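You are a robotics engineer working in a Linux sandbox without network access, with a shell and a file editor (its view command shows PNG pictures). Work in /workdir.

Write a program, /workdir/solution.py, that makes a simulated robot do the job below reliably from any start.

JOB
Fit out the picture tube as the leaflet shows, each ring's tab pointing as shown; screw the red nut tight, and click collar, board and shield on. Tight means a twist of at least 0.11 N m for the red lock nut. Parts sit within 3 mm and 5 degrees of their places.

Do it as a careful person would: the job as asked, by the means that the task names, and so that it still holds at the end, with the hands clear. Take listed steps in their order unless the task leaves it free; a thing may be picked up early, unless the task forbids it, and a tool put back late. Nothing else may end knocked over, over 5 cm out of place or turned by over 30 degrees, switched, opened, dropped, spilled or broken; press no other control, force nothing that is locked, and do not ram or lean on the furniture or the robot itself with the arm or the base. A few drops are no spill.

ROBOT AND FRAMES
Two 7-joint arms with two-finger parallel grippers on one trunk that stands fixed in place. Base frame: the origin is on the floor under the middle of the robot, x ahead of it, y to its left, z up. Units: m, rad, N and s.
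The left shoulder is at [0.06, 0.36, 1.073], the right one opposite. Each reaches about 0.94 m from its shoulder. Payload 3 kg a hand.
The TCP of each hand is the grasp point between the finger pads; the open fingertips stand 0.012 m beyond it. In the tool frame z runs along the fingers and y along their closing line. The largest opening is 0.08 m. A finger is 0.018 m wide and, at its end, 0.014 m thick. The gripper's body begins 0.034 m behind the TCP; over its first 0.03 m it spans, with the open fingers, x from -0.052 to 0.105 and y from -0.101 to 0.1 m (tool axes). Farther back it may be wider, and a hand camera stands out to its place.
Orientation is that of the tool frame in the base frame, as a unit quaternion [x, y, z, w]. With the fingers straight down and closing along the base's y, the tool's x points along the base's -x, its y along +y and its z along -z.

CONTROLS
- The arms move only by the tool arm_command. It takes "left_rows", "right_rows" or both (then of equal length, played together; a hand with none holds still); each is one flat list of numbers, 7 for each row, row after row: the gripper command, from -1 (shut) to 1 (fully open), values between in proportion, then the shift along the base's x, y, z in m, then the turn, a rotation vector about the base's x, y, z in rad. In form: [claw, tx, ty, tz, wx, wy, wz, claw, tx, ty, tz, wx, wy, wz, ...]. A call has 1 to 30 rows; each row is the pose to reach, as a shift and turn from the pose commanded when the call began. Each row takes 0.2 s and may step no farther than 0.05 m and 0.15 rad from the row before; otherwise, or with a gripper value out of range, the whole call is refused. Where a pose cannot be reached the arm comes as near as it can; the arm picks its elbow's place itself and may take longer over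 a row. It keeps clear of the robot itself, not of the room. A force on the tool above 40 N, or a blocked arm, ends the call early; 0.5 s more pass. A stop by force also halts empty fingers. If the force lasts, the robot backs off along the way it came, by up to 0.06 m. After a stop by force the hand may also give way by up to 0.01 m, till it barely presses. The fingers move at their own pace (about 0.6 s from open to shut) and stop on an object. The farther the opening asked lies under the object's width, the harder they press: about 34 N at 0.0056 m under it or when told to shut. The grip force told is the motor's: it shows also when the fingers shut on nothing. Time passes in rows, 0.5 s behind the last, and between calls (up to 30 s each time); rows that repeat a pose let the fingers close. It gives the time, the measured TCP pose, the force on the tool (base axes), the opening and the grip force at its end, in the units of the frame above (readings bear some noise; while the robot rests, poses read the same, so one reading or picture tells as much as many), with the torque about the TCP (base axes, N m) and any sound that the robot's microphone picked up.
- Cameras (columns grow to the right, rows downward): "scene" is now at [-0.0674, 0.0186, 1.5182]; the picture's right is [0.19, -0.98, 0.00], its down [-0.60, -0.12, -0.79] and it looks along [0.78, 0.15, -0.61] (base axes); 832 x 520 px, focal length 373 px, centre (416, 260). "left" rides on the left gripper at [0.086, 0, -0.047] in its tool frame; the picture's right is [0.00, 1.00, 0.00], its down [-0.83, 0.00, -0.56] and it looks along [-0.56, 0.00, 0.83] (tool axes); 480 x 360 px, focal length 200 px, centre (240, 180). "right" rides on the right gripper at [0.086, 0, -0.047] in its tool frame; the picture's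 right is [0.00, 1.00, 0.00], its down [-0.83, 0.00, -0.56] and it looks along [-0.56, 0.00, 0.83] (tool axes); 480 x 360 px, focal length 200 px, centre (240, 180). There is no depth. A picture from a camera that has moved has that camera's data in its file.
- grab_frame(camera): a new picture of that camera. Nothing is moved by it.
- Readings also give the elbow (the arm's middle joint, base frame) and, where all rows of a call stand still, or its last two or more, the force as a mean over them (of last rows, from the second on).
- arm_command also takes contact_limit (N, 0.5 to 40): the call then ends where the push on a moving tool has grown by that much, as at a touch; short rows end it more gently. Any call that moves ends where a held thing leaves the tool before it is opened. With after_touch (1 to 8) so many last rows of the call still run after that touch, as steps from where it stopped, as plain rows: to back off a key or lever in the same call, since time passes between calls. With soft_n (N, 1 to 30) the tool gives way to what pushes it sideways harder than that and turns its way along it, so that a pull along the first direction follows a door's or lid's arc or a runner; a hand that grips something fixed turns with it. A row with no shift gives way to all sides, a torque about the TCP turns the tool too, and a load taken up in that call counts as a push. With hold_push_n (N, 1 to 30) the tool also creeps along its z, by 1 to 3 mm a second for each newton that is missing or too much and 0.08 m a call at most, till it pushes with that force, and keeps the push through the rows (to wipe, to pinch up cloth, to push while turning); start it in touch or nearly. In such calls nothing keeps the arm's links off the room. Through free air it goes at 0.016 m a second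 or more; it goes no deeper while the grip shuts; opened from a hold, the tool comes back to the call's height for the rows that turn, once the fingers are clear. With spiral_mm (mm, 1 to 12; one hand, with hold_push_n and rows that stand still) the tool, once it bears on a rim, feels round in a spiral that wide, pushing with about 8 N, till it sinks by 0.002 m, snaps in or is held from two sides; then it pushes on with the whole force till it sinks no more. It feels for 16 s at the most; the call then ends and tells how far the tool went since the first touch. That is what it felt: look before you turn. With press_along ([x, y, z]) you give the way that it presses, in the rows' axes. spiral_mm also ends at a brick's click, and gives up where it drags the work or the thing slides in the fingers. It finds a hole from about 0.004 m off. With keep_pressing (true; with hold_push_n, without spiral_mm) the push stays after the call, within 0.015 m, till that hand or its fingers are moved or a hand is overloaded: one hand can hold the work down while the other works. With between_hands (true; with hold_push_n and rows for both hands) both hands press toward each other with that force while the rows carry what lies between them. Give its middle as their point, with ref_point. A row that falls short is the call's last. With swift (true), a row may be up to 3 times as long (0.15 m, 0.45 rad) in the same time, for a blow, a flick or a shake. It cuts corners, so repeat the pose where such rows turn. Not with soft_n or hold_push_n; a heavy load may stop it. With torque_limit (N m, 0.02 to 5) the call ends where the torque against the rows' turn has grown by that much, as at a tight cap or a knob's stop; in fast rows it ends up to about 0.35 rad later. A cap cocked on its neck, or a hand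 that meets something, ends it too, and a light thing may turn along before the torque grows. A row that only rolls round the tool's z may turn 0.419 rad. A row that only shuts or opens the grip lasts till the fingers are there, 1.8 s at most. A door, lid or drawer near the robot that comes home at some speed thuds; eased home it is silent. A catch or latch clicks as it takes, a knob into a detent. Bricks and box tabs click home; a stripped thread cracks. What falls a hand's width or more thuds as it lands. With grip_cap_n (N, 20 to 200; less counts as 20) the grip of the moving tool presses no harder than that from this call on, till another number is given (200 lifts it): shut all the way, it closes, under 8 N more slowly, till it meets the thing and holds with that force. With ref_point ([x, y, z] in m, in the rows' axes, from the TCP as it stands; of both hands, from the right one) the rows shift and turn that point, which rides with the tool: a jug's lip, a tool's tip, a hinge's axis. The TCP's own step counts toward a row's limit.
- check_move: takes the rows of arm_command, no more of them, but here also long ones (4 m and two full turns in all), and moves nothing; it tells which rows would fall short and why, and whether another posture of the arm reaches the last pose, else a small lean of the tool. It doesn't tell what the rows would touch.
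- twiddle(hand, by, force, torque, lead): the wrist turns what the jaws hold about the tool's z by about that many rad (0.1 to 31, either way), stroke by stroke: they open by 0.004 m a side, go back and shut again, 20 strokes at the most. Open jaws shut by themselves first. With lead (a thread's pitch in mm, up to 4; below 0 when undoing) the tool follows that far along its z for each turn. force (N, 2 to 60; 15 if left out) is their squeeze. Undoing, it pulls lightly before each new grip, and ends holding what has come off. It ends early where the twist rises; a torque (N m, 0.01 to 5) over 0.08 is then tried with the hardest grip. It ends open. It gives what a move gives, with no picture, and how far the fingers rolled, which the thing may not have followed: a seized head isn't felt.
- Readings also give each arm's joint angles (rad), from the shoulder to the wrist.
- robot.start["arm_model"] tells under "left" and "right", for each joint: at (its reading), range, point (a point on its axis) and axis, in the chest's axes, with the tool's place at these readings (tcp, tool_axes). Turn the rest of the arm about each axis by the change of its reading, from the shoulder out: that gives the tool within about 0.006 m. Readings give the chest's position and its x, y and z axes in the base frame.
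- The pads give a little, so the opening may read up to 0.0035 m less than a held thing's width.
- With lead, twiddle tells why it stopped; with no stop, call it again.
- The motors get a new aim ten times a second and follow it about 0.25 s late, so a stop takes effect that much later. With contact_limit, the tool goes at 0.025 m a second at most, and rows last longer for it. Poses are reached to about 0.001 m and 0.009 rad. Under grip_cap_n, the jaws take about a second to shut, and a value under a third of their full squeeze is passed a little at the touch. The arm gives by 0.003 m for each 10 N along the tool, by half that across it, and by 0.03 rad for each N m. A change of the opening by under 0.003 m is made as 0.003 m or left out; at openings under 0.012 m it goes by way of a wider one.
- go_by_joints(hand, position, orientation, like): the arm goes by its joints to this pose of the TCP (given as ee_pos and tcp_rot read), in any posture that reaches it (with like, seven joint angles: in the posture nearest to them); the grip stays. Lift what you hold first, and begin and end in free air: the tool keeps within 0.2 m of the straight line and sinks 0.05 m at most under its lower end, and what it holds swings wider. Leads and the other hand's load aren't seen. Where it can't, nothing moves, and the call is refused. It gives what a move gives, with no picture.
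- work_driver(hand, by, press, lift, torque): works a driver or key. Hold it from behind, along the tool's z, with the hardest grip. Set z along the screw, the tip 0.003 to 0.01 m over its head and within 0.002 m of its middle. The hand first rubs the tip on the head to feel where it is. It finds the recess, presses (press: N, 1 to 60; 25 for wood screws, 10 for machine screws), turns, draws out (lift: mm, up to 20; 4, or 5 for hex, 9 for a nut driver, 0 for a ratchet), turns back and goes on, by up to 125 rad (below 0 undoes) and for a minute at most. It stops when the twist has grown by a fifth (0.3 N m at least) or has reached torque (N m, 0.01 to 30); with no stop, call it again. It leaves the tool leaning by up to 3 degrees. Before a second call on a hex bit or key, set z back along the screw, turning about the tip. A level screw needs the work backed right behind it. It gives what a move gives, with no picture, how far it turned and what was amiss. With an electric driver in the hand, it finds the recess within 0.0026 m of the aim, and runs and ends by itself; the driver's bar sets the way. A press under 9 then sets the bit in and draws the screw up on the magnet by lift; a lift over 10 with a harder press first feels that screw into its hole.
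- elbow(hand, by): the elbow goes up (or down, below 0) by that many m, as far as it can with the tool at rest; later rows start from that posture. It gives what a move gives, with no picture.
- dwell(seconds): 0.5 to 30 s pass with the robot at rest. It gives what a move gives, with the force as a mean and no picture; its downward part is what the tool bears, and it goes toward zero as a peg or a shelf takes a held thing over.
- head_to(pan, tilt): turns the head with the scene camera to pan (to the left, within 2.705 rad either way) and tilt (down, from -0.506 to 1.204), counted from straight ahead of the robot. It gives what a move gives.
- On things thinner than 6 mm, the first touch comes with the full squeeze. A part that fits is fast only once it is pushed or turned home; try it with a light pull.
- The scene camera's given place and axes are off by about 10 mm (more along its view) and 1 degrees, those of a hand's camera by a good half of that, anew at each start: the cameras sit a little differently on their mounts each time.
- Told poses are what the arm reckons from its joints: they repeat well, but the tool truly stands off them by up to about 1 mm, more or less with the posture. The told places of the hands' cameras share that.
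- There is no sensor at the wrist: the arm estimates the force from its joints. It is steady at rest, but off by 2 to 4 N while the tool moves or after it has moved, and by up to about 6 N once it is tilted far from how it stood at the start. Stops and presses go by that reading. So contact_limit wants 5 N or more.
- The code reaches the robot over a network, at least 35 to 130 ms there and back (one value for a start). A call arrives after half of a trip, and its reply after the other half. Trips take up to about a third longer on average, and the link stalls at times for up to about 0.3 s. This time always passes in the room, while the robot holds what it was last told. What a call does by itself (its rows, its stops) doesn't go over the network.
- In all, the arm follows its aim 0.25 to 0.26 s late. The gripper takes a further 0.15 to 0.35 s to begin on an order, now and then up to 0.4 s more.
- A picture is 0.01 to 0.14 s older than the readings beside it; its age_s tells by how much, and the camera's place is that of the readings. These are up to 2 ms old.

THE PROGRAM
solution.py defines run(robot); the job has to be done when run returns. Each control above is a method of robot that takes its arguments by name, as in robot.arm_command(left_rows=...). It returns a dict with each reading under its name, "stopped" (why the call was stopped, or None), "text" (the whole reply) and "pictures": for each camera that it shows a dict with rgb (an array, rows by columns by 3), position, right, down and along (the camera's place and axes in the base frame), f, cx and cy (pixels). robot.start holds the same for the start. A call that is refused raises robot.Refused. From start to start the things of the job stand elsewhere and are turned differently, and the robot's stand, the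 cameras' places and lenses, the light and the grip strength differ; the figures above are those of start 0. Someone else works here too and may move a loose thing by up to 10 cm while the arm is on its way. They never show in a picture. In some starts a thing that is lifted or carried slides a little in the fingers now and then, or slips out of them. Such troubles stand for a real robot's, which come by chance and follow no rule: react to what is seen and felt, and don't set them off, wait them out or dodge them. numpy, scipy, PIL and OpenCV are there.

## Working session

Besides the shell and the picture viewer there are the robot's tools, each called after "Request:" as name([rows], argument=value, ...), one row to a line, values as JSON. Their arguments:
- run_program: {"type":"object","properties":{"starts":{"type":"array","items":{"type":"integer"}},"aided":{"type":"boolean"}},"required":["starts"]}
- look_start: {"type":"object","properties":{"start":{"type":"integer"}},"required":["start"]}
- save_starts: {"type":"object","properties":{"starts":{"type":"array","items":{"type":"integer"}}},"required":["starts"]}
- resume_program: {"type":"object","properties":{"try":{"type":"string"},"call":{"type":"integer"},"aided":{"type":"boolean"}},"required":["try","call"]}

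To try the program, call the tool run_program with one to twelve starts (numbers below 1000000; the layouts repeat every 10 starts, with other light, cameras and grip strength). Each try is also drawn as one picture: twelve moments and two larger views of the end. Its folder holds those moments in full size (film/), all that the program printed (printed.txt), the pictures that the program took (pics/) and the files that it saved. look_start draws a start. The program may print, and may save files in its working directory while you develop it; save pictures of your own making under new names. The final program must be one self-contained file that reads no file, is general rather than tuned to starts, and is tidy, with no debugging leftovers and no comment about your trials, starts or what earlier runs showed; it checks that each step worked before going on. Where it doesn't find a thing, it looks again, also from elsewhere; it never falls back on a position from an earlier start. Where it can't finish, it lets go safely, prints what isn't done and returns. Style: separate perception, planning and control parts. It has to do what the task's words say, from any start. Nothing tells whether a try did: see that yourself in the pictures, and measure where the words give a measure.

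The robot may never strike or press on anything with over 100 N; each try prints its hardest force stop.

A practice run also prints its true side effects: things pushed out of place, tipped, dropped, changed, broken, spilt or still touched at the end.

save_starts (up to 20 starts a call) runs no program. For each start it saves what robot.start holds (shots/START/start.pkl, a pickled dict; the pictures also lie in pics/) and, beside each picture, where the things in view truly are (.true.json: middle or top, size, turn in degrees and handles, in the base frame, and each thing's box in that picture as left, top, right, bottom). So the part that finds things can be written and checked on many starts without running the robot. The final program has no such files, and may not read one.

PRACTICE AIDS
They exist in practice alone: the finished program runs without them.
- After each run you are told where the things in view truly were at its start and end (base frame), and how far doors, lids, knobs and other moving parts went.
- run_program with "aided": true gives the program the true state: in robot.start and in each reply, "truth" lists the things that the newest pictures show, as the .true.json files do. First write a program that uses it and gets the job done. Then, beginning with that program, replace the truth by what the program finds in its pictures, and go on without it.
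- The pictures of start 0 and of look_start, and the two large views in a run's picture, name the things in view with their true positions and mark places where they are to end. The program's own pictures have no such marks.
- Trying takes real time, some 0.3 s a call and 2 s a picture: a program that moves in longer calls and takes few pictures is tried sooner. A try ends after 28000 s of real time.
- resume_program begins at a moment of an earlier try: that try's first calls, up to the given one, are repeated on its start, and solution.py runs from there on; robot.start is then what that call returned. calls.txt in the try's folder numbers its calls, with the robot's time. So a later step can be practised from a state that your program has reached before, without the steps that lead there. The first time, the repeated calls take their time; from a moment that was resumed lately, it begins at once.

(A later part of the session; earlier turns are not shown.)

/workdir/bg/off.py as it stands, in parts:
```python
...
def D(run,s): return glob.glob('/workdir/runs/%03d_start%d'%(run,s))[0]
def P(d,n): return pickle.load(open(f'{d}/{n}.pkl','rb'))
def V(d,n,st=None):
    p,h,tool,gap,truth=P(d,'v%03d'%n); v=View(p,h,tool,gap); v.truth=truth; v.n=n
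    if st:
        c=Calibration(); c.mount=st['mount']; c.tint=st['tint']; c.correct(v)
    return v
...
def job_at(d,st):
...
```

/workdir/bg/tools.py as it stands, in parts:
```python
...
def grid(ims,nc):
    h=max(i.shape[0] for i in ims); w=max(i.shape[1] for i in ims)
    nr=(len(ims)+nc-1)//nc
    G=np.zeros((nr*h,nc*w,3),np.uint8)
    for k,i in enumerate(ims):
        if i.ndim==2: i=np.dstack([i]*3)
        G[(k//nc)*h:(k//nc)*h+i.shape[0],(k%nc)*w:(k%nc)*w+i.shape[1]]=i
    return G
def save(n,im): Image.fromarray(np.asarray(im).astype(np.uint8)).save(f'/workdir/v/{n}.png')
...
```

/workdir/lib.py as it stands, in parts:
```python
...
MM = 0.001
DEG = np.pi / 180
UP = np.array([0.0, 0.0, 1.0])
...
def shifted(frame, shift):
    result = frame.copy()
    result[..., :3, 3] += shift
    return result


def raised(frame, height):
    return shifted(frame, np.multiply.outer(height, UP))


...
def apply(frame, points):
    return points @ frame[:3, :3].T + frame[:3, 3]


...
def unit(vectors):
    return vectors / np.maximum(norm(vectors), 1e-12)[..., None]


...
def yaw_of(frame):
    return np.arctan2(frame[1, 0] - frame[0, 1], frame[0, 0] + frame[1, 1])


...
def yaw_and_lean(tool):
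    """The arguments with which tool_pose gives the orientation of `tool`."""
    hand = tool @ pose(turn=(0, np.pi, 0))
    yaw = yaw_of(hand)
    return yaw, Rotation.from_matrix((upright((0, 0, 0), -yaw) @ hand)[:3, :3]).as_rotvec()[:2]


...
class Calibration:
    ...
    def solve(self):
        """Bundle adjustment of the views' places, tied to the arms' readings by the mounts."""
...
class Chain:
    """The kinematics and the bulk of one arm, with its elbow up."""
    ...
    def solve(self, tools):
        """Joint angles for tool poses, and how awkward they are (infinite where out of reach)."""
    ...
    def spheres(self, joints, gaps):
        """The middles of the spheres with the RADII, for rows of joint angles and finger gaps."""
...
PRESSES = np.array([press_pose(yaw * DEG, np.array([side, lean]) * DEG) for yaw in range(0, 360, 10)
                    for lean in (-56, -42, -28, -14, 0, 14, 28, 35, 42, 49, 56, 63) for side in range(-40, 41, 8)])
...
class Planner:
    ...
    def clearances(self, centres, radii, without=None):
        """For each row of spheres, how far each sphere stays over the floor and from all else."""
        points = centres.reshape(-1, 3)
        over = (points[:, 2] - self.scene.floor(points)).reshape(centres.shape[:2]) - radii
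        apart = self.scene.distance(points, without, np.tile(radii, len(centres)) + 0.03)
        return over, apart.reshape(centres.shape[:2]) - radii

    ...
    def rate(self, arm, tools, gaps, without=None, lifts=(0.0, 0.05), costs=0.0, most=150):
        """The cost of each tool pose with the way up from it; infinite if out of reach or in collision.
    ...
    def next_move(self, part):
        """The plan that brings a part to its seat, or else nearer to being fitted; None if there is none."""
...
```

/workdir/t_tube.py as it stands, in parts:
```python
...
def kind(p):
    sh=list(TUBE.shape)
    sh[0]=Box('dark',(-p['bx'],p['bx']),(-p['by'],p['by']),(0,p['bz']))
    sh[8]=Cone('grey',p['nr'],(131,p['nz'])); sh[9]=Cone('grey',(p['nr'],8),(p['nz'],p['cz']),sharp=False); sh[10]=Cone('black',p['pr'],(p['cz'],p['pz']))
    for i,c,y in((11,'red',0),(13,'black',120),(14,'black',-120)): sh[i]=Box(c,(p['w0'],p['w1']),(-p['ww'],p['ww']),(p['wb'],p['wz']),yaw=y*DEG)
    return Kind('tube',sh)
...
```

View /workdir/runs/036_start92/film.png

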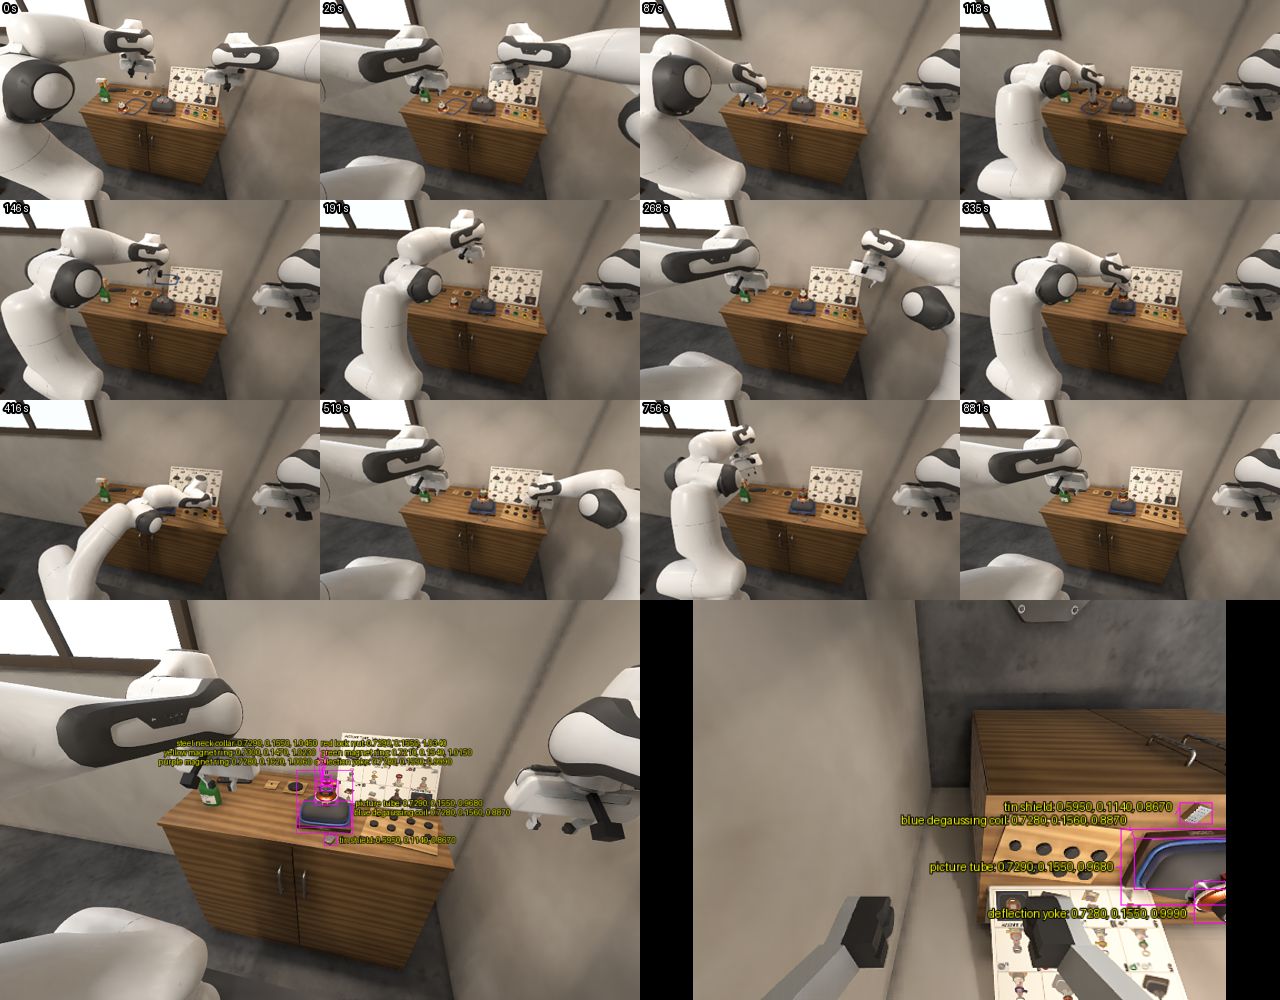

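```bash
cd /workdir && cat off.py; cat t_sim.py; sed -n 150,162p runs/036_start86/log.txt | cut -c1-260
```

```text
"offline replay helpers"
import glob, pickle, numpy as np, lib
from lib import *
from tools import grid, save, up, overlay
np.set_printoptions(precision=2, suppress=True, linewidth=200)
def D(run,s): return glob.glob('/workdir/runs/%03d_start%d'%(run,s))[0]
def P(d,n): return pickle.load(open(f'{d}/{n}.pkl','rb'))
def V(d,n,st=None):
    p,h,tool,gap,truth=P(d,'v%03d'%n); v=View(p,h,tool,gap); v.truth=truth; v.n=n
    if st:
        c=Calibration(); c.mount=st['mount']; c.tint=st['tint']; c.correct(v)
    return v
class FakeRobot:
    class Refused(Exception): pass
    def __init__(s,d): s.start=P(d,'start')
def job_at(d,st):
    j=Job(FakeRobot(d)); j.calibration.mount=st['mount']; j.calibration.tint=st['tint']
    sc=j.scene=Scene(Area(*st['table'])); j.planner=Planner(sc,j.arms)
    for t,f,l in zip([sc.tube,sc.stands[0],*sc.parts,*sc.stands[1:]],st['frames'],st['lost']): t.frame,t.lost=f,l
    for p,l in zip(sc.parts,st['loose']):
        if not l: sc.mount(p)
    try:
        _,(corner,g),fx=P(d,'room'); c=Clutter.__new__(Clutter); c.corner,c.grid=corner,np.float64(g); sc.clutter=c
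        sc.fixtures=[Body(Kind('leaflet',[Box(None,*np.c_[lo,hi]/MM)]),f) for f,lo,hi in fx]
    except FileNotFoundError: pass
    return j
TN = {'tube': 'picture tube', 'coil': 'blue degaussing coil', 'yoke': 'deflection yoke', 'purple ring': 'purple magnet ring', 'green ring': 'green magnet ring', 'yellow ring': 'yellow magnet ring', 'spacer': 'white spacer', 'nut': 'red lock nut', 'collar': 'steel neck collar', 'board': 'brown neck board', 'shield': 'tin shield', 'ring board': 'ring board'}
def err(kind,frame,truth):
    T=[t for t in truth or [] if t['name']==TN[kind.name]]
    if not T or frame is None: return np.full(4,np.nan)
    m={'yoke':np.array([0,0,.035]),'tube':np.array([0,0,.108])}.get(kind.name,(kind.skin.min(0)+kind.skin.max(0))/2)
    c=apply(frame,m); t=min(T,key=lambda t:norm(t['centre']-c))
    return np.r_[(c-t['centre'])*1000, wrap(yaw_of(frame)-(t['yaw']-90)*DEG,kind.period)/DEG if kind.period else 0]
def steps(d,name): return [f.split('/')[-1][:-4] for f in sorted(glob.glob(f'{d}/{name}[0-9]*.pkl'))]

def add_stands(j,d):
    "find the rests in an old run's survey"
    st,(ns,ar,_)=P(d,steps(d,'find_things')[0]); j0=job_at(d,P(d,steps(d,'track_tube')[0])[0]); views=[V(d,n,st) for n in ns]
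    find_things(j0.scene,j0.scene.stands,views,j0.scene.table)
    for a,b in zip(j.scene.stands,j0.scene.stands): a.frame,a.lost=b.frame,b.lost
    j.scene.clutter=Clutter(views,j.scene.table,j0.scene.others()+j.scene.fixtures)
"kinematic whole-job simulation. usage: t_sim.py layouts seeds [tube|parts]"
import sys,time,os
from off import *
import lib
SRC={0:(30,50),1:(30,51),2:(25,42),3:(30,53),4:(30,54),5:(25,45),6:(30,56),7:(30,57),8:(25,48),9:(25,49)}
class SimArm(Arm):
    tool=property(lambda s:s.aim); joints=property(lambda s:s.chain.solve(s.aim[None])[0][0])
    gap=property(lambda s:s.opening if s.opening>0 else s.width)
    def follow(s,tools,**o): s.aim=list(tools)[-1]; s.parked=False
    def settle(s,t): s.aim=t
    def sink(s,level,beyond=0): s.aim=raised(s.aim,level-s.aim[2,3]); return beyond==8*MM
    def set_fingers(s,o):
        s.opening=o
        if o>0: s.load=None
    def press(s,f,tools=None,**o):
        s.link.fast=True
        if tools: s.aim=tools[-1]
    def twist(s,*a): return True
    def take_posture(s,j): pass
class SimJob(Job):
    def look(s,arm): return None
    def find(s,t): t.lost=False
    def take(s,part,plan): plan.arm.width=plan.grasp.width; s.out.append('%s:%s%s%.1f'%(part.kind.name[:3],plan.arm.hand[0],'' if plan.fits else '>',plan.cost)); Job.take(s,part,plan)
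    def drag(s,part,plan):
        plan.arm.width=0; c=s.link.fast; Job.drag(s,part,plan); s.link.fast=c; s.out.append('%s:drag'%part.kind.name[:3])
        if part.kind is not COIL: part.frame=upright(np.r_[part.frame[:2,3],s.scene.table.level],yaw_of(part.frame)+plan.turn)
    def inspect(s,arm,part):
        part.frame=s.scene.seat_of(part); part.lost=False
        try:
            if part.kind is COIL:
                for k in range(4): part.frame=shifted(s.scene.seat_of(part),2.5*MM*heading(0.5+k*np.pi/2)); s.planner.centring(part)
            if part.kind in RINGS: s.planner.pinch(part,part.frame)
        except Failed as e: s.out.append('(%s)'%e)
        part.frame=s.scene.seat_of(part)
        return True
    def survey(s): pass
    def gauge_tube(s): pass
    def recover(s): 
        s.out.append('RECOVER'); Job.recover(s)
lib.confirm=lambda *a:None; lib.held_pose=lambda *a:None; lib.track_tube=lambda *a:None
def base(L):
    d=D(*SRC[L]); f='v/sim%d.pkl'%L
    if not os.path.exists(f):
        st=P(d,steps(d,'track_tube')[0])[0]; j=job_at(d,st)
        if SRC[L][0]<26: add_stands(j,d)
        sc=j.scene; st['frames']=[t.frame for t in [sc.tube,sc.stands[0],*sc.parts,*sc.stands[1:]]]; st['lost']=[x is None for x in st['frames']]
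        pickle.dump((st,sc.clutter.corner,np.float16(sc.clutter.grid)),open(f,'wb'))
    st,c,g=pickle.load(open(f,'rb')); j=job_at(d,st); j.scene.clutter.corner,j.scene.clutter.grid=c,np.float64(g)
    j.__class__=SimJob; j.out=[]
    for a in j.arms: a.__class__=SimArm; a.aim=j.planner.rest_pose(a); a.parked=True; a.width=0; a.opening=0.04
    return j
def displace(j,t,rng):
    sc=j.scene; f0=t.frame; fl=sc.floor
    for _ in range(500):
        sh=rng.uniform(0.04,0.1)*heading(rng.uniform(0,7)); f=shifted(f0,sh)
        if t is not sc.tube: f=upright(np.r_[f[:2,3],sc.floor(f[None,:3,3])[0]],yaw_of(f0)+rng.uniform(-1,1))
        pts=apply(f,t.kind.skin); low=pts[pts[:,2]<f[2,3]+0.025]
        bodies=[b for b in sc.others(t) if b.kind not in STANDS or t is sc.tube]+sc.fixtures+[Body(POSTS[b.kind],b.frame) for b in sc.stands if b.frame is not None]
        room=min(min(b.distance(pts).min() for b in bodies),sc.clutter.distance(pts).min(),min(Body(t.kind,f).distance(apply(b.frame,b.kind.skin)).min() for b in bodies))
        if room>6*MM and sc.table.inset(pts).min()>0.005 and np.ptp(sc.floor(low))<MM: t.frame=f; return sh
def one(L,seed,mode):
    j=base(L); rng=np.random.default_rng(seed*10+L); t0=time.time(); note=''
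    if seed and mode=='tube': note=displace(j,j.scene.tube,rng); note=None if note is None else (note[:2]*1000).round()
    if mode=='parts':
        for i in (1,10,11,0,8,9,2):
            if not j.scene.burdens(j.scene.parts[i]): displace(j,j.scene.parts[i],rng)
    return j,note
if __name__=='__main__':
  for seed in eval(sys.argv[2]):
    for L in eval(sys.argv[1]):
        j,note=one(L,seed,sys.argv[3]); t0=time.time()
        try: j.run(); j.withdraw(); r='ok'
        except Failed as e: r='FAIL %s'%e
        o=[x for x in j.out if not (x[:3] in('spa','pur','gre','yel','nut','col') and '>' not in x and float(x[5:])<4)] 
        print('L%d s%d'%(L,seed),note,r,'%.0fs'%(time.time()-t0),' '.join(o)[:260],flush=True)
 587 c285   held_pose v74 collar [651.7, 149.8, 1086.0] y-14 t0 d[ 0.4 -0.  -0.2  0.   0.2 -0. ] | 0.50/0.97 0.50/0.96
 587 c285   track_tube v74 [651.9, 150.6, 859.5] y-174 t0 | 0.67/0.69
 590 c288  PUT_ON
 594 c289     r arm_com {'contact_limit': 6} [651.1, 148.4, 1057.1] F [0.3, -0.7, -1.0] gap 0.0303 J3 -0.117 ['stopped in row 16 (right hand): TOUCH']
 596 c290     r arm_com {'contact_limit': 6} [651.2, 148.3, 1057.1] F [1.1, -0.9, -0.3] gap 0.0303 J3 -0.115 ['stopped in row 3 (right hand): TOUCH']
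 598 c291     r arm_com {'hold_push_n': 29} [650.9, 148.0, 1055.5] F [-5.0, -6.2, 29.2] gap 0.0303 J3 -0.11 ['heard: snap']
 599 c292     r arm_com {} [651.3, 148.5, 1052.1] F [-3.5, -2.1, 0.3] gap 0.0303 J3 -0.11 ['stopped in row 1 (right hand): the force on the tool passed its limit at 40 N (the readings are from after the stop); the commande']
 602 c294 ATTEMPT board
 602 c294  APPROACH board
 616 c302   confirm v76 board [856.6, 479.1, 867.5] y-141 t0 | 0.69/0.76 0.70/0.78 0.61/0.76 0.63/0.77
 616 c302  TAKE board left yaw 180 lean -18 cost 4.0 goal [0.652, 0.15, 1.065]
 625 c307     l arm_com {'contact_limit': 6} [856.6, 478.5, 882.4] F [1.0, -2.1, 1.5] gap 0.0703 J3 0.0 ['stopped in row 11 (left hand): TOUCH']
 630 c312   held_pose v77 board [857.0, 477.9, 914.9] y-141 t1 d[-0.1 -0.2 -0.1  0.9  0.1  0.2] | 0.43/0.89 0.44/0.89
```

```bash
cd /workdir && cat src/50_kinematics.py src/40_scene.py; grep -n "find_things" runs/036_start92/log.txt | sed 's/.*find_things \(v[0-9]*\).*\(board [^;]*\);.*shield.*/\1 \2/' | cut -c1-100
```

```text
# ======================================================================================
# Planning
# ======================================================================================

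def hand_spheres():
    """Spheres that fill the hand and wrist: x, y, z, radius (tool frame) and the finger they ride on."""
    spheres = [(0, 0, z, radius, 0) for z, radius in ((-135, 52), (-170, 52), (-203, 60), (-237, 58))]
    spheres += [(87, 0, -49, 22, 0), (78, 0, -76, 18, 0), (50, 0, -90, 16, 0)]
    spheres += [(0, y, -122, 25, 0) for y in (68, -68)]
    spheres += [(-44, y, z, 9, 0) for y in (-11, 11) for z in (-52, -73)] + [(-30, 0, -56, 12, 0)]
    for y in np.linspace(-96, 96, 17):
        spheres += [(x, y, -40, 6, 0) for x in (-14, 0, 14)]
    for y in np.linspace(-86, 86, 9):
        spheres += [(x * side, y, z, 17, 0) for x, z in ((10, -58), (16, -83)) for side in (-1, 1)]
    for side in (-1, 1):
        spheres += [(x, side * y, z, 0, side) for x in (-9, 0, 9) for y in (0, 7, 14) for z in (FINGERTIP / MM, 3)]
        spheres += [(0, side * 10, -6, 10, side), (0, side * 14, -16, 12, side), (0, side * 15, -27, 12, side)]
    return np.array(spheres) * [MM, MM, MM, MM, 1]


class Chain:
    """The kinematics and the bulk of one arm, with its elbow up."""

    HAND = hand_spheres()
    # Spheres of the forearm: how far back from the wrist, how far to the inner side, radius.
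    FOREARM = np.array([(0, 0, 56), (0, 40, 56), (0, 76, 56), (45, 90, 42), (90, 85, 40), (135, 68, 42),
                        (180, 35, 55), (230, 0, 62), (290, 0, 62)]) * MM
    RADII = np.r_[HAND[:, 3], FOREARM[:, 2], 0.11]
    FREE = [0, 1, 3, 4, 5, 6]

    def __init__(self, model, chest):
        self.at, self.anchors = np.array(model["at"]), apply(chest, np.array(model["point"]))
        self.axes = unit(np.array(model["axis"])) @ chest[:3, :3].T
        self.tool = chest @ pose(model["tcp"], Rotation.from_matrix(np.transpose(model["tool_axes"])).as_rotvec())
        self.shoulder = self.anchors[0]
        self.inward = -np.sign(model["point"][0][1])
        self.low, self.high = np.array(model["range"]).T + [[0.2], [-0.2]]
        self.low[3], self.low[5] = 0.62, 0.3  # short of the stretched elbow and the straight wrist

    def forward(self, joints):
        """Tool poses, and points on and directions of the joint axes, for rows of joint angles."""
        moved, anchors, axes = np.eye(4)[None], [], []
        for anchor, axis, angles in zip(self.anchors, self.axes, (joints - self.at).T):
            turn = np.tile(np.eye(4), (len(joints), 1, 1))
            turn[:, :3, :3] = Rotation.from_rotvec(np.outer(angles, axis)).as_matrix()
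            turn[:, :3, 3] = anchor - turn[:, :3, :3] @ anchor
            moved = moved @ turn
            anchors.append(moved[:, :3, :3] @ anchor + moved[:, :3, 3])
            axes.append(moved[:, :3, :3] @ axis)
        return moved @ self.tool, np.stack(anchors, 1), np.stack(axes, 1)

    def bearing(self, points):
        return np.arctan2(points[..., 1] - self.shoulder[1], points[..., 0] - self.shoulder[0])

    def solve(self, tools):
        """Joint angles for tool poses, and how awkward they are (infinite where out of reach)."""
        joints = np.tile([0.0, 0.4, 0.0, 1.4, 0.0, 1.2, 0.0], (len(tools), 1))
        joints[:, 0] = self.bearing(tools[:, :3, 3] - 0.2 * tools[:, :3, 2]) * self.axes[0, 2]
        now, _, axes = self.forward(joints)
        roll = now[:, :3, :3].transpose(0, 2, 1) @ tools[:, :3, :3]
        joints[:, 6] = np.arctan2(roll[:, 1, 0] - roll[:, 0, 1], roll[:, 0, 0] + roll[:, 1, 1])
        joints[:, 6] *= (axes[:, 6] * now[:, :3, 2]).sum(1)
        for _ in range(10):
            now, anchors, axes = self.forward(joints)
            turn = Rotation.from_matrix(tools[:, :3, :3] @ now[:, :3, :3].transpose(0, 2, 1)).as_rotvec()
            miss = np.c_[tools[:, :3, 3] - now[:, :3, 3], 0.3 * turn]
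            slopes = np.dstack([np.cross(axes, now[:, None, :3, 3] - anchors), 0.3 * axes])[:, self.FREE]
            damped = slopes @ slopes.transpose(0, 2, 1) + 2e-5 * np.eye(6)
            step = np.linalg.solve(damped, slopes @ miss[..., None])[..., 0]
            joints[:, self.FREE] += step / np.maximum(np.abs(step).max(1, keepdims=True) / 0.6, 1)
            joints[:, 3] = np.maximum(joints[:, 3], self.low[3] - 0.05)
        middle = (self.low[6] + self.high[6]) / 2
        joints[:, 6] = middle + wrap(joints[:, 6] - middle)
        room = np.minimum(joints - self.low, self.high - joints)
        strain = (np.maximum(1 - room / 0.45, 0) ** 2).sum(1)
        return joints, np.where((norm(miss) < MM) & (room.min(1) > 0), strain, np.inf)

    def spheres(self, joints, gaps):
        """The middles of the spheres with the RADII, for rows of joint angles and finger gaps."""
        tools, anchors, axes = self.forward(joints)
        outward = np.outer(self.HAND[:, 4], (0, 1, 0))
        hand = self.HAND[:, :3] + np.multiply.outer(np.broadcast_to(gaps, len(joints)) / 2, outward)
        hand = hand @ tools[:, :3, :3].transpose(0, 2, 1) + tools[:, None, :3, 3]
        back = axes[:, 4] * np.sign((axes[:, 4] * (anchors[:, 3] - anchors[:, 4])).sum(1, keepdims=True))
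        forearm = anchors[:, None, 4] + self.FOREARM[:, :2] @ np.stack([back, self.inward * axes[:, 5]], 1)
        return np.concatenate([hand, forearm, anchors[:, None, 3]], 1)


class Part(Body):
    """A thing of the job.  `views` holds the views taken of it where it now lies."""

    def __init__(self, kind, seat=None):
        super().__init__(kind, None)
        self.seat, self.lost, self.views = seat, True, []
        self.misses, self.searches, self.inspections = [], 0, 0


class Scene:
    """What is known of the table and of all that is on it."""

    def __init__(self, table):
        self.table, self.clutter, self.fixtures = table, None, []
        self.tube, self.stands = Part(TUBE), [Part(kind) for kind in STANDS]
        self.parts = [Part(kind, seat) for kind, seat in LEAFLET]
        self.loose = list(self.parts)

    @property
    def things(self):
        return [self.tube, *self.loose, *self.stands]

    def others(self, *without):
        return [thing for thing in self.things if thing.frame is not None and thing not in without]

    def seat_of(self, part):
        return self.tube.frame @ part.seat

    def height_on_neck(self, part):
        """How far over its seat a part sits round the neck; infinite if it is elsewhere."""
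        offset = part.frame[:3, 3] - self.seat_of(part)[:3, 3]
        return offset[2] if norm(offset[:2]) < 8 * MM else np.inf

    def burdens(self, part):
        """The loose parts that lie on a part or against it, not those that it lies on."""
        found = []
        for other in self.loose:
            if other is not part and other.frame is not None:
                skin = apply(other.frame, other.kind.skin)
                touching = apply(inverse(part.frame), skin[part.distance(skin, 0.01) < 3 * MM])
                if len(touching) and touching[:, 2].mean() > MM and other.frame[2, 3] > part.frame[2, 3] - 3 * MM:
                    found.append(other)
        return found

    def mount(self, part):
        """From now on the part counts as a piece of the tube."""
        self.loose.remove(part)
        part.views = []
        shape = self.tube.kind.shape + [Moved(solid, part.seat) for solid in part.kind.shape]
        self.tube.kind = Kind(TUBE.name, shape, TUBE.period, TUBE.mistakes)

    def off_plates(self, points):
        """How far points lie beside the nearest plate of a stand, as seen from above; negative over one."""
        plates = [Area(stand.frame, stand.kind.shape[0].high[:2]) for stand in self.stands if stand.frame is not None]
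        return np.min([np.ones(len(points)), *(-plate.inset(points) for plate in plates)], 0)

    def floor(self, points):
        """The level of the table or of a stand's plate under each point."""
        return self.table.level + PLATE * (self.off_plates(points) < MM)

    def distance(self, points, without=None, reach=0.1):
        """The distance of points from all but the floor; beyond `reach`, a lower bound of it.

        Walls are assumed behind the table and a little beyond its ends.  Till the things on it
        are mapped, the whole table counts as covered.
        """
        local = apply(inverse(self.table.frame), points)
        distances = np.minimum(self.table.half[0] - local[:, 0], self.table.half[1] + 0.23 - np.abs(local[:, 1]))
        if self.clutter is None:
            return np.minimum(distances, np.maximum(local[:, 2] - 0.24, -self.table.inset(points)))
        bodies = [Body(POSTS.get(thing.kind, thing.kind), thing.frame) for thing in self.others(without)]
        bodies += [Body(BULGE, self.tube.frame), *self.fixtures]
        return np.min([distances, self.clutter.distance(points), *(body.distance(points, reach) for body in bodies)], 0)


v16 board [894, 207, 859]
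v36 board [978, 184, 860]
v38 board [977, 184, 861]
v43 board LOST
v56 board [979, 183, 858]
v58 board [978, 184, 860]
v105 board [977, 184, 861]
v113 board [978, 184, 859]
v115 board [977, 185, 861]
v117 board [977, 184, 861]
v125 board [979, 183, 858]
v127 board [977, 184, 860]
v129 board [977, 184, 861]
v137 board [979, 183, 859]
```

```bash
cd /workdir && cat src/20_parts.py; cat src/42_tracking.py; cat sim_tube.txt | grep -c ok; grep FAIL sim_tube.txt | cut -c1-60; ps aux | grep -c t_sim
```

```text
@functools.lru_cache(maxsize=None)
def hand_kind(gap):
    """The palm and the fingers of a hand in its tool frame, with the fingers `gap` mm apart."""
    shape = [Box(None, (-19, 19), (-101, 101), (-100, -34))]
    for side in (-1, 1):
        shape += [Box(None, (-9.5, 9.5), sorted((side * (gap / 2 - 0.5), side * (gap / 2 + 14))), (-10, 12)),
                  Box(None, (-11, 11), sorted((side * (gap / 2 + 1), side * (gap / 2 + 26))), (-34, -8))]
    return Kind("hand", shape)


def magnet_ring(colour):
    return Kind(f"{colour} ring", [Cone(colour, 21.3, (0, 4.2), bore=14.8),
                                   Box(colour, (20.5, 36), (-4.75, 4.75), (0, 4.2))])


TUBE = Kind("tube", [
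    Box("dark", (-85.4, 85.4), (-105.4, 105.4), (1.5, 20.6)),
    Box("dark", (-83.4, 83.4), (-103.4, 103.4), (0, 22), sharp=False),
    Box("dark", (-66, 66), (-80, 80), (22, 48), sharp=False),
    Box("dark", (-56, 56), (-68, 68), (48, 66), sharp=False),
    Cone("dark", (62, 45), (66, 88), sharp=False),
    Cone("grey", (45, 30), (88, 102), sharp=False),
    Cone("grey", (30, 17), (102, 118), sharp=False),
    Cone("grey", (17, 11), (118, 131), sharp=False),
    Cone("grey", 11.1, (131, 202.5)),
    Cone("grey", (11.1, 8), (202.5, 204.5), sharp=False),
    Cone("black", 4.7, (204.5, 214.2)),
    Box("red", (-57, -46), (-9, 9), (70, 84), sharp=False),
    *(Box(colour, (31, 44.7), (-5.75, 5.75), (92, 102.8), yaw=bearing * DEG)
      for colour, bearing in (("red", 0), ("black", 120), ("black", -120)))], mistakes=[np.pi])
# What the tube's funnel bulges beyond those blocks; it counts only where room for the hands is sought.
BULGE = Kind("funnel", [Box(None, (-x, x), (-y, y), z)
                        for x, y, z in ((50, 89, (22, 48)), (44, 82, (48, 58)), (36, 74, (58, 68)))])
COIL = Kind("coil", [Loop("blue", (76.3, 96.3), 5)], np.pi)
YOKE = Kind("yoke", [
    Cone("white", 42.5, (0, 4)),
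    Cone("copper", 40.5, (4, 9)),
    Cone("copper", (40.5, 27), (9, 16.5)),
    Cone("black", 26.5, (16.5, 36)),
    Cone("white", 22, (36, 40)),
    Cone("white", 14.3, (40, 76), bore=11.5),
    Box("tan", (23, 33.7), (-11.8, 11.8), (21, 35)),
    Box("white", (40, 44), (7, 11), (-6, 3)),
    Box("white", (40, 44), (-11, -7), (-6, 3))])
RINGS = PURPLE, GREEN, YELLOW = [magnet_ring(colour) for colour in ("purple", "green", "yellow")]
SPACER = Kind("spacer", [Cone("white", 19.5, (0, 4.2), bore=14.5)], 0)
NUT = Kind("nut", [Cone("red", 19.7, (0, 9), bore=14.6)], 0)
COLLAR = Kind("collar", [Cone("steel", 15.7, (8.8, 9), bore=11.3), Cone(None, 15.7, (0, 8.8), bore=11.3)], 0)
BOARD = Kind("board", [
    Cone("black", 9, (0, 13)),
    Box("brown", (-33, 33), (-28, 28), (13, 14.5)),
    Box("black", (-18, 6), (-17, 17), (14.5, 18.5)),
    Box("white", (25.7, 32.3), (-12, 12), (14.5, 22.5)),
    Cone("blue", 2.5, (14.5, 22.5), at=(28, 21)),
    Cone("blue", 2.5, (14.5, 22.5), at=(28, -21))], mistakes=[np.pi])
SHIELD = Kind("shield", [Box("steel", (-13.8, 13.8), (-18.8, 18.8), (13.4, 13.6)),
                         Box(None, (-13.8, 13.8), (-18.8, 18.8), (0, 13.4))], np.pi, [np.pi / 2])
STANDS = [
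    Kind(name, [Box("pale", (-length / 2, length / 2), (-width / 2, width / 2), (0, 8)), *posts], period)
    for name, length, width, period, posts in (
        ("ring board", 185, 270, 2 * np.pi, [Cone("black", radius, z, at=(x, y))
                                             for x in (14, -54) for y in (-100, -33.3, 33.3, 100)
                                             for radius, z in ((16, (8, 16)), (14, (16, 18.5)))]),
        ("yoke rest", 100, 100, np.pi / 2, [Cone("black", 36, (8, 18)), Cone("black", 24, (18, 21))]),
        ("board rest", 70, 60, np.pi, [Cone("black", 3.5, (8, 16))]))]
POSTS = {kind: Kind("posts", kind.shape[1:]) for kind in STANDS}
PLATE = 8 * MM  # the thickness of the stands' plates

# The leaflet: each part with its place in the tube's frame, in the order of fitting.
LEAFLET = [(kind, upright(np.array([x, 0, z]) * MM, yaw * DEG)) for kind, x, z, yaw in (
    (COIL, 0, 22, 0), (YOKE, 0, 104, 0),
    (PURPLE, 0, 144, -90), (SPACER, 0, 148.2, 0),
    (GREEN, 0, 152.4, 0), (SPACER, 0, 156.6, 0),
    (YELLOW, 0, 160.8, 90), (SPACER, 0, 165, 0),
    (NUT, 0, 169.2, 0), (COLLAR, 0, 180, 0), (BOARD, 0, 205, 0), (SHIELD, -6, 219.7, 0))]
THIN = (*RINGS, SPACER)
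CLICKING = (COLLAR, BOARD, SHIELD)
# The shiny parts take on the colours around them; these stand-ins keep only what does not change.
SHINY = {COLLAR: Kind("collar", [Cone(None, 15.7, (0, 9), bore=11.3)], 0),
         SHIELD: Kind("shield", [Box(None, (-13.8, 13.8), (-18.8, 18.8), (0, 13.6)),
                                 *(Cone("hole", 1.35, (13.5, 13.7), at=(7 * x, 7 * y))
                                   for x in range(-1, 2) for y in range(-2, 3))], np.pi)}
FLAT_TOPS = {BOARD: 18.5 * MM}  # where fingertips press on a part whose middle is not its highest point
YOKE_PLAY = 30 * MM  # how far over its seat the yoke may bear on the funnel and still settle when let go
DOWN = 5.5 * MM  # a ring that is nearer to its seat cannot be gripped apart from those below
THREAD_START = 174 * MM  # where the nut's underside meets the thread
LOWEST_OVER_NECK = 183.5 * MM  # the lowest tool point at which the palm clears the neck
PAST_NECK = 24.5 * MM  # the finger gap that lets the tips past the neck and onto the collar
FINGERTIP = 12.4 * MM  # beyond the tool point


SEARCH_ORDER = [kind.name for kind in (TUBE, COIL, YOKE, BOARD, *RINGS, NUT, SPACER, COLLAR, *STANDS, SHIELD)]


def find_things(scene, things, views, area):
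    """Searches an area for some lost things, the plainest first."""
    for name in SEARCH_ORDER:
        wanted = [thing for thing in things if thing.lost and thing.kind.name == name]
        if wanted:
            kind, known = wanted[0].kind, [thing for thing in scene.things if not thing.lost]
            taken = [thing for thing in known
                     if COIL not in (kind, thing.kind) and (kind in STANDS) == (thing.kind in STANDS)]
            for thing, fit in zip(wanted, search(kind, views, area, known, taken, len(wanted))):
                thing.frame, thing.views, thing.lost = fit.frame, list(fit.views), False


def review(scene, views, area):
    """Checks that the things in an area show at their places, and searches it for those that do not."""
    for thing in scene.others():
        if area.inset(thing.frame[:3, 3]) > 0:
            near = best_views(views, thing.frame[:3, 3], 2)
            doubt = [MM, MM, MM, 0.2 * DEG, 0.2 * DEG, 0.5 * DEG]
            if near and not Fit(thing.kind, near, thing.frame, doubt, others=scene.others(thing), search=False).good:
                thing.lost = True
    if views:
        find_things(scene, scene.things, views, area)


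def confirm(scene, part, views):
    """Measures a loose part anew in close views; it counts as lost if it is not where it was."""
    kind = SHINY.get(part.kind, part.kind) if np.isfinite(scene.height_on_neck(part)) else part.kind
    options = dict(others=scene.others(part), turned=kind in (YOKE, *RINGS))
    fit = measure(kind, views, part.frame, 4 * MM, **options)
    moved = norm(fit.frame[:3, 3] - part.frame[:3, 3])
    part.lost = not fit.good or moved > (25 if fit.merit > PLAIN else 12) * MM
    if not part.lost:
        part.views = views + part.views[:3] * bool(moved < 5 * MM)
        whole = measure(kind, part.views, fit.frame, 1.5 * MM, **options)
        part.frame = (whole if whole.support > 0.8 * fit.support else fit).frame


def level_axes(tool, point):
    """A pose at `point` with y along the hand's closing line and x level."""
    across = unit(np.cross(tool[:3, 1], UP))
    frame = pose(point)
    frame[:3, :3] = np.c_[across, tool[:3, 1], np.cross(across, tool[:3, 1])]
    return frame


def held_pose(scene, part, grip, view):
    """The pose of a held part in the tool frame, or None if it does not show there."""
    pivot = level_axes(view.tool, apply(view.tool, 7 * MM * UP))
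    spin = 1 if part.kind.period else 0.01
    doubts = {"firm": [1 * MM, 0.3 * MM, 0.5 * MM, 0.7 * DEG, 2 * DEG, 2 * DEG * spin],
              "slid": [4 * MM, 0.5 * MM, 4 * MM, 1.5 * DEG, 12 * DEG, 5 * DEG * spin]}
    if part.kind is COIL:
        doubts["firm"][3:], doubts["slid"][3:] = np.array([(6, 2, 3), (12, 8, 6)]) * DEG
    kind = SHINY.get(part.kind, part.kind)
    firm, slid = (Fit(kind, [view], view.tool @ grip, doubt, pivot, scene.others(part)) for doubt in doubts.values())
    fit = slid if slid.support > 0.6 and slid.merit - 0.02 * slid.surprise ** 2 > firm.merit + 0.12 else firm
    return inverse(view.tool) @ fit.frame if fit.good else None


def track_tube(scene, views, slack, hidden_by=()):
    """Measures the tube anew where it stands; it counts as lost if it is not there."""
    doubt = [slack, slack, slack if slack > 2 * MM else 0.05 * MM, 0.02 * DEG, 0.02 * DEG, 5 * slack]
    others = [*scene.others(scene.tube), *hidden_by]
    fit = Fit(scene.tube.kind, views, scene.tube.frame, doubt, others=others, search=slack > 2 * MM)
    scene.tube.lost = fit.merit < 0.75
    if not scene.tube.lost:
        scene.tube.frame = fit.frame


def fitted_pose(scene, part, goal, views):
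    """Where a part that was brought to the tube has ended up, or None if it is not on the tube."""
    kind, others = part.kind, scene.others(part)

    def fit(guess, side, rise, tilt, turn, favour=0.0):
        doubt = [side, side, rise, tilt, tilt, turn if kind.period else 0.1 * DEG]
        found = Fit(kind, views, guess, doubt, others=others)
        found.good &= kind is COIL or found.frame[2, 3] > goal[2, 3] - 4 * MM
        return found.merit + found.good + favour, found
    play = 3 * MM if kind in (COIL, SHIELD) else 0.8 * MM
    lean = min(10 * DEG, 8 * MM / kind.radius) if kind in (COIL, BOARD, SHIELD) else 1 * DEG
    fits = [fit(goal, play / 2, 1.5 * MM, 0.7 * DEG, 5 * DEG, 0.1)]
    fits += [fit(raised(goal, height), play, 5 * MM, lean, 15 * DEG) for height in (8 * MM, 20 * MM, 34 * MM)]
    if kind in THIN:  # it may hang askew on the sleeve's top
        fits.append(fit(raised(goal, THREAD_START - part.seat[2, 3]), 2 * MM, 2 * MM, 15 * DEG, 15 * DEG, -0.1))
    if kind in RINGS:  # its tab may point anywhere
        turned = turned_to_mark(kind, max(fits, key=lambda pair: pair[0])[1].frame, views, others)
        fits.append(fit(turned, play / 2, 1.5 * MM, 0.7 * DEG, 5 * DEG))
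    best = max(fits, key=lambda pair: pair[0])[1]
    return best.frame if best.good else None


def misfit(part, frame, goal):
    """How far a part is from its place; 1 is about as much as is allowed."""
    step = step_between(goal, frame)
    aside = norm(step[:2]) if part.kind is COIL else 0  # the neck centres all the others
    turn = abs(wrap(step[5], part.kind.period)) if part.kind.period else 0
    return max(aside / (2.7 * MM), abs(step[2]) / (4.5 * MM), norm(step[3:5]) / (6 * DEG), turn / (4.7 * DEG))


69
L3 s2 [33. 34.] FAIL the yoke is out of reach 4s coi:l0.8 bo
L3 s4 [65.  2.] FAIL the yoke is out of reach 21s coi:l0.8 b
L4 s5 [50. 63.] FAIL the board is out of reach 33s yok:l>1.0
L3 s6 [60. 37.] FAIL the yoke is out of reach 4s coi:l0.8 bo
L7 s6 [45.  5.] FAIL the board is out of reach 16s coi:r0.8 
L3 s7 [46. 32.] FAIL the yoke is out of reach 5s coi:l0.8 bo
2
```

```bash
cd /workdir && cat > x.py <<'EOF'
from off import *
import time
d=D(36,92)
st,(ns,ar,_)=P(d,'find_things038'); j=job_at(d,st); sc=j.scene; b=sc.parts[10]; b.lost=False
print(b.frame[:3,3]*1000, sc.table.frame[:3,3]*1000, sc.table.half, [(f.frame[:3,3]*1000,f.kind.shape[0].low*1000,f.kind.shape[0].high*1000) for f in sc.fixtures])
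pl=j.planner; f0=sc.tube.frame
for dx in (0,-20,-40,-80):
    row=[]
    for dy in (-60,-40,-20,0,100,200):
        sc.tube.frame=shifted(f0,(dx*MM,dy*MM,0)); t0=time.time()
        p=pl.next_move(b); row.append('   -    ' if p is None else '%s%5.1f '%(type(p).__name__[0],p.cost))
    print(dx,row,time.time()-t0,flush=True)
ims=[V(d,n,st).rgb for n in (33,34,35,36,37,38)]
save('a',grid(ims,3))
EOF
OMP_NUM_THREADS=1 timeout 550 python3 x.py
```

```text
[977.7 184.1 859.7] [794.   247.5  859.82] [0.24 0.55] [(array([837.26, -95.07, 863.33]), array([-240.,    0., -200.]), array([188., 320.,   2.]))]
0 ['   -    ', '   -    ', '   -    ', '   -    ', '   -    ', '   -    '] 0.2076098918914795
-20 ['   -    ', '   -    ', '   -    ', '   -    ', '   -    ', '   -    '] 0.20261454582214355
-40 ['   -    ', '   -    ', '   -    ', '   -    ', '   -    ', '   -    '] 0.2015247344970703
-80 ['   -    ', '   -    ', '   -    ', '   -    ', '   -    ', '   -    '] 0.19467639923095703
```

```bash
cd /workdir && cat > x.py <<'EOF'
from off import *
import time
d=D(36,92)
st,(ns,ar,_)=P(d,'find_things038'); j=job_at(d,st); sc=j.scene; b=sc.parts[10]; b.lost=False
pl=j.planner; arm=j.arms[0]; print(yaw_of(b.frame)/DEG, arm.chain.low,arm.chain.high, P(d,'start')['arm_model']['left']['range'])
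top=apply(b.frame,UP*0.0185); inward=unit((arm.chain.shoulder-top)*[1,1,0])
for back in (0,5,10,15,20,25,30,40,50):
    T=shifted(PRESSES,top+back*MM*inward)
    q,s=arm.chain.solve(T); ok=np.isfinite(s); q2,s2=arm.chain.solve(raised(T,0.04))
    c=pl.rate(arm,T,0.0,b,(0.0,0.04),0,most=1500)
    out=[back,ok.sum(),(ok&np.isfinite(s2)).sum(),np.isfinite(c).sum()]
    if ok.any():
        over,apart=pl.clearances(arm.chain.spheres(q[ok],0.0),Chain.RADII,b); k=np.minimum(over[:,Chain.RADII>0].min(1),apart.min(1)); i=k.argmax()
        out+=[round(k[i]*1000,1),np.degrees(yaw_and_lean(T[ok][i])[0]).round(),np.degrees(yaw_and_lean(T[ok][i])[1]).round(),apart[i].argmin(),len(Chain.HAND)]
    print(out)
EOF
OMP_NUM_THREADS=1 timeout 550 python3 x.py
```

```text
103.9133736635837 [-2.66 -1.53 -2.66  0.62 -2.66  0.3  -3.45] [2.66 1.53 2.66 2.84 2.66 2.92 1.88] [[-2.86234, 2.86234], [-1.72788, 1.72788], [-2.86234, 2.86234], [0.10472, 3.03687], [-2.86234, 2.86234], [-0.57596, 3.12414], [-3.64774, 2.07694]]Traceback (most recent call last):
  File "/workdir/x.py", line 10, in <module>
    c=pl.rate(arm,T,0.0,b,(0.0,0.04),0,most=1500)
  File "/workdir/lib.py", line 1664, in rate
    costs[norm(wrists - arm.chain.shoulder) > 0.82] = np.inf
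    ~~~~~^^^^^^^^^^^^^^^^^^^^^^^^^^^^^^^^^^^^^^^^^^
OverflowError: cannot convert float infinity to integer
```

View /workdir/v/a.png

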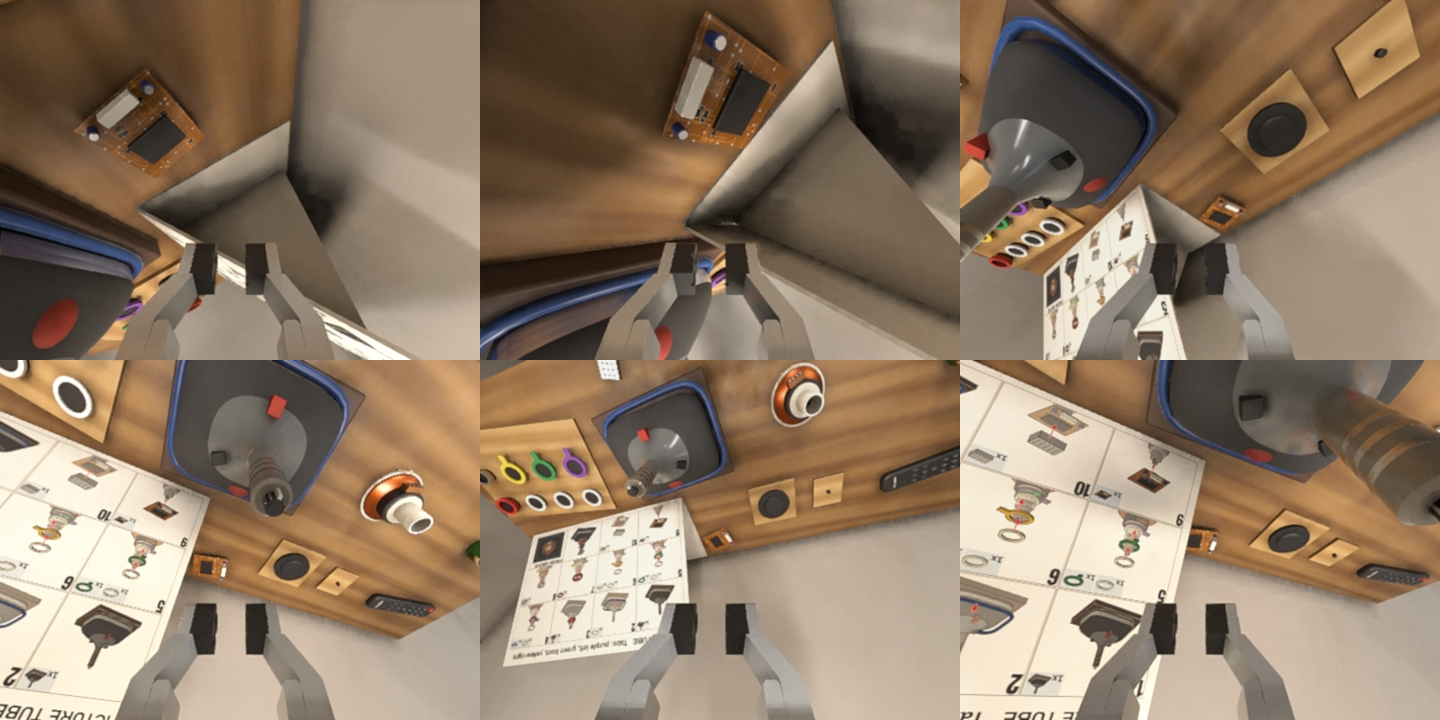

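```bash
cd /workdir && sed -i 's/(0.0,0.04),0,most/(0.0,0.04),0.0,most/' x.py && OMP_NUM_THREADS=1 timeout 550 python3 x.py
```

```text
103.9133736635837 [-2.66 -1.53 -2.66  0.62 -2.66  0.3  -3.45] [2.66 1.53 2.66 2.84 2.66 2.92 1.88] [[-2.86234, 2.86234], [-1.72788, 1.72788], [-2.86234, 2.86234], [0.10472, 3.03687], [-2.86234, 2.86234], [-0.57596, 3.12414], [-3.64774, 2.07694]]
[0, np.int64(0), np.int64(0), np.int64(0)]
[5, np.int64(0), np.int64(0), np.int64(0)]
[10, np.int64(35), np.int64(35), np.int64(0), np.float64(-7.8), np.float64(150.0), array([16., 63.]), np.int64(61), 143]
[15, np.int64(102), np.int64(102), np.int64(0), np.float64(-3.0), np.float64(140.0), array([ 8., 63.]), np.int64(61), 143]
[20, np.int64(211), np.int64(209), np.int64(1), np.float64(0.7), np.float64(140.0), array([ 8., 63.]), np.int64(61), 143]
[25, np.int64(286), np.int64(282), np.int64(9), np.float64(7.2), np.float64(120.0), array([-16.,  56.]), np.int64(64), 143]
[30, np.int64(364), np.int64(357), np.int64(15), np.float64(15.2), np.float64(130.0), array([ 8., 56.]), np.int64(61), 143]
[40, np.int64(490), np.int64(483), np.int64(27), np.float64(15.2), np.float64(120.0), array([-8., 56.]), np.int64(99), 143]
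[50, np.int64(626), np.int64(619), np.int64(26), np.float64(15.4), np.float64(130.0), array([ 8., 49.]), np.int64(4), 143]
```

```bash
cd /workdir && for f in runs/0{22,23,24,25,26,27,28,29,30,31,33,34,35,36}_start*/printed.txt; do s=$(grep -h "slipped\|Stopped" $f | cut -c1-90 | tr '\n' ';'); [ -n "$s" ] && echo "$(dirname $f | cut -d/ -f2): $s" | cut -c1-260; done; ls -d runs/0{22,23,24,25,26,27,28,29,30,31,33,34,35,36}_start* | wc -l; cat sim_parts.txt | cut -c1-110 | grep FAIL; wc -l sim_parts.txt
```

```text
022_start20: Stopped: the coil is out of reach. Not fitted: coil, yoke, purple ring, spacer, green ring;
022_start22: Stopped: arm_command was refused: rows must be a list of 7 to 210 entries. Not fitted: boa;
022_start24: Stopped: the coil is out of reach. Not fitted: coil, yoke, purple ring, spacer, green ring;
022_start26: Stopped: the coil is out of reach. Not fitted: coil, yoke, purple ring, spacer, green ring;
022_start27: 126 go: the board slipped out of the fingers;
023_start32: Stopped: the shield is out of reach. Not fitted: shield.;
023_start33: 238 go: the yoke slipped out of the fingers;
023_start34: 570 go: the nut slipped out of the fingers;754 go: the collar slipped out of the fingers;
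025_start40: 344 go: the green ring slipped out of the fingers;Stopped: the green ring was not found. Not fitted: green ring, spacer, yellow ring, spacer;
030_start55: Stopped: the left arm did not get through (it fell short). Not fitted: coil, yoke, purple ;
030_start56: 529 go: the nut slipped out of the fingers;
031_start15: 381 go: the green ring slipped out of the fingers;
031_start16: 1562 go: the nut slipped out of the fingers;GAVE UP nut the nut slipped out of the fingers;
031_start7: 230 take: the yoke slipped out of the fingers;
033_start67: Stopped: the board is out of reach. Not fitted: board, shield.;
034_start75: 557 go: the yellow ring slipped out of the fingers;
034_start79: 558 go: the yellow ring slipped out of the fingers;616 go: the yellow ring slipped out of the fingers;
035_start88: 825 go: the shield slipped out of the fingers;
036_start92: 213 go: the yoke slipped out of the fingers;Stopped: the board is out of reach. Not fitted: board, shield.;
85
L3 s1  FAIL the board is out of reach 30s coi:l0.9 RECOVER RECOVER yok:l>2.4 yok:l1.1 RECOVER RECOVER nut:r>3.
L4 s1  FAIL the board is out of reach 19s coi:l1.1 RECOVER RECOVER yok:l1.0 RECOVER RECOVER nut:r>2.2 RECOVER 
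L7 s1  FAIL the shield is out of reach 30s coi:r0.9 yok:r1.0 pur:r>3.1 nut:r>3.1 boa:r1.4 RECOVER RECOVER RECO
L8 s1  FAIL the board is out of reach 20s coi:l0.9 RECOVER RECOVER yok:l1.3 RECOVER RECOVER nut:r>3.4 RECOVER 
L9 s1  FAIL the left arm has no free way 87s coi:l0.9 yok:l>1.5 yok:l1.0 nut:r>1.8 col:r>1.2 RECOVER RECOVER R
L2 s2  FAIL the board is out of reach 20s coi:l0.9 RECOVER RECOVER yok:l0.9 RECOVER RECOVER nut:r>1.4 RECOVER 
L3 s2  FAIL the board is out of reach 29s coi:l0.8 RECOVER RECOVER yok:l>1.3 yok:l1.0 RECOVER RECOVER nut:r>4.
L8 s2  FAIL the board is out of reach 20s coi:l1.0 RECOVER RECOVER yok:l1.3 RECOVER RECOVER nut:r>3.1 RECOVER 
L9 s2  FAIL the left arm has no free way 82s coi:l0.8 yok:l4.0 nut:r>1.8 col:r>1.1 RECOVER RECOVER RECOVER REC
27 sim_parts.txt
```

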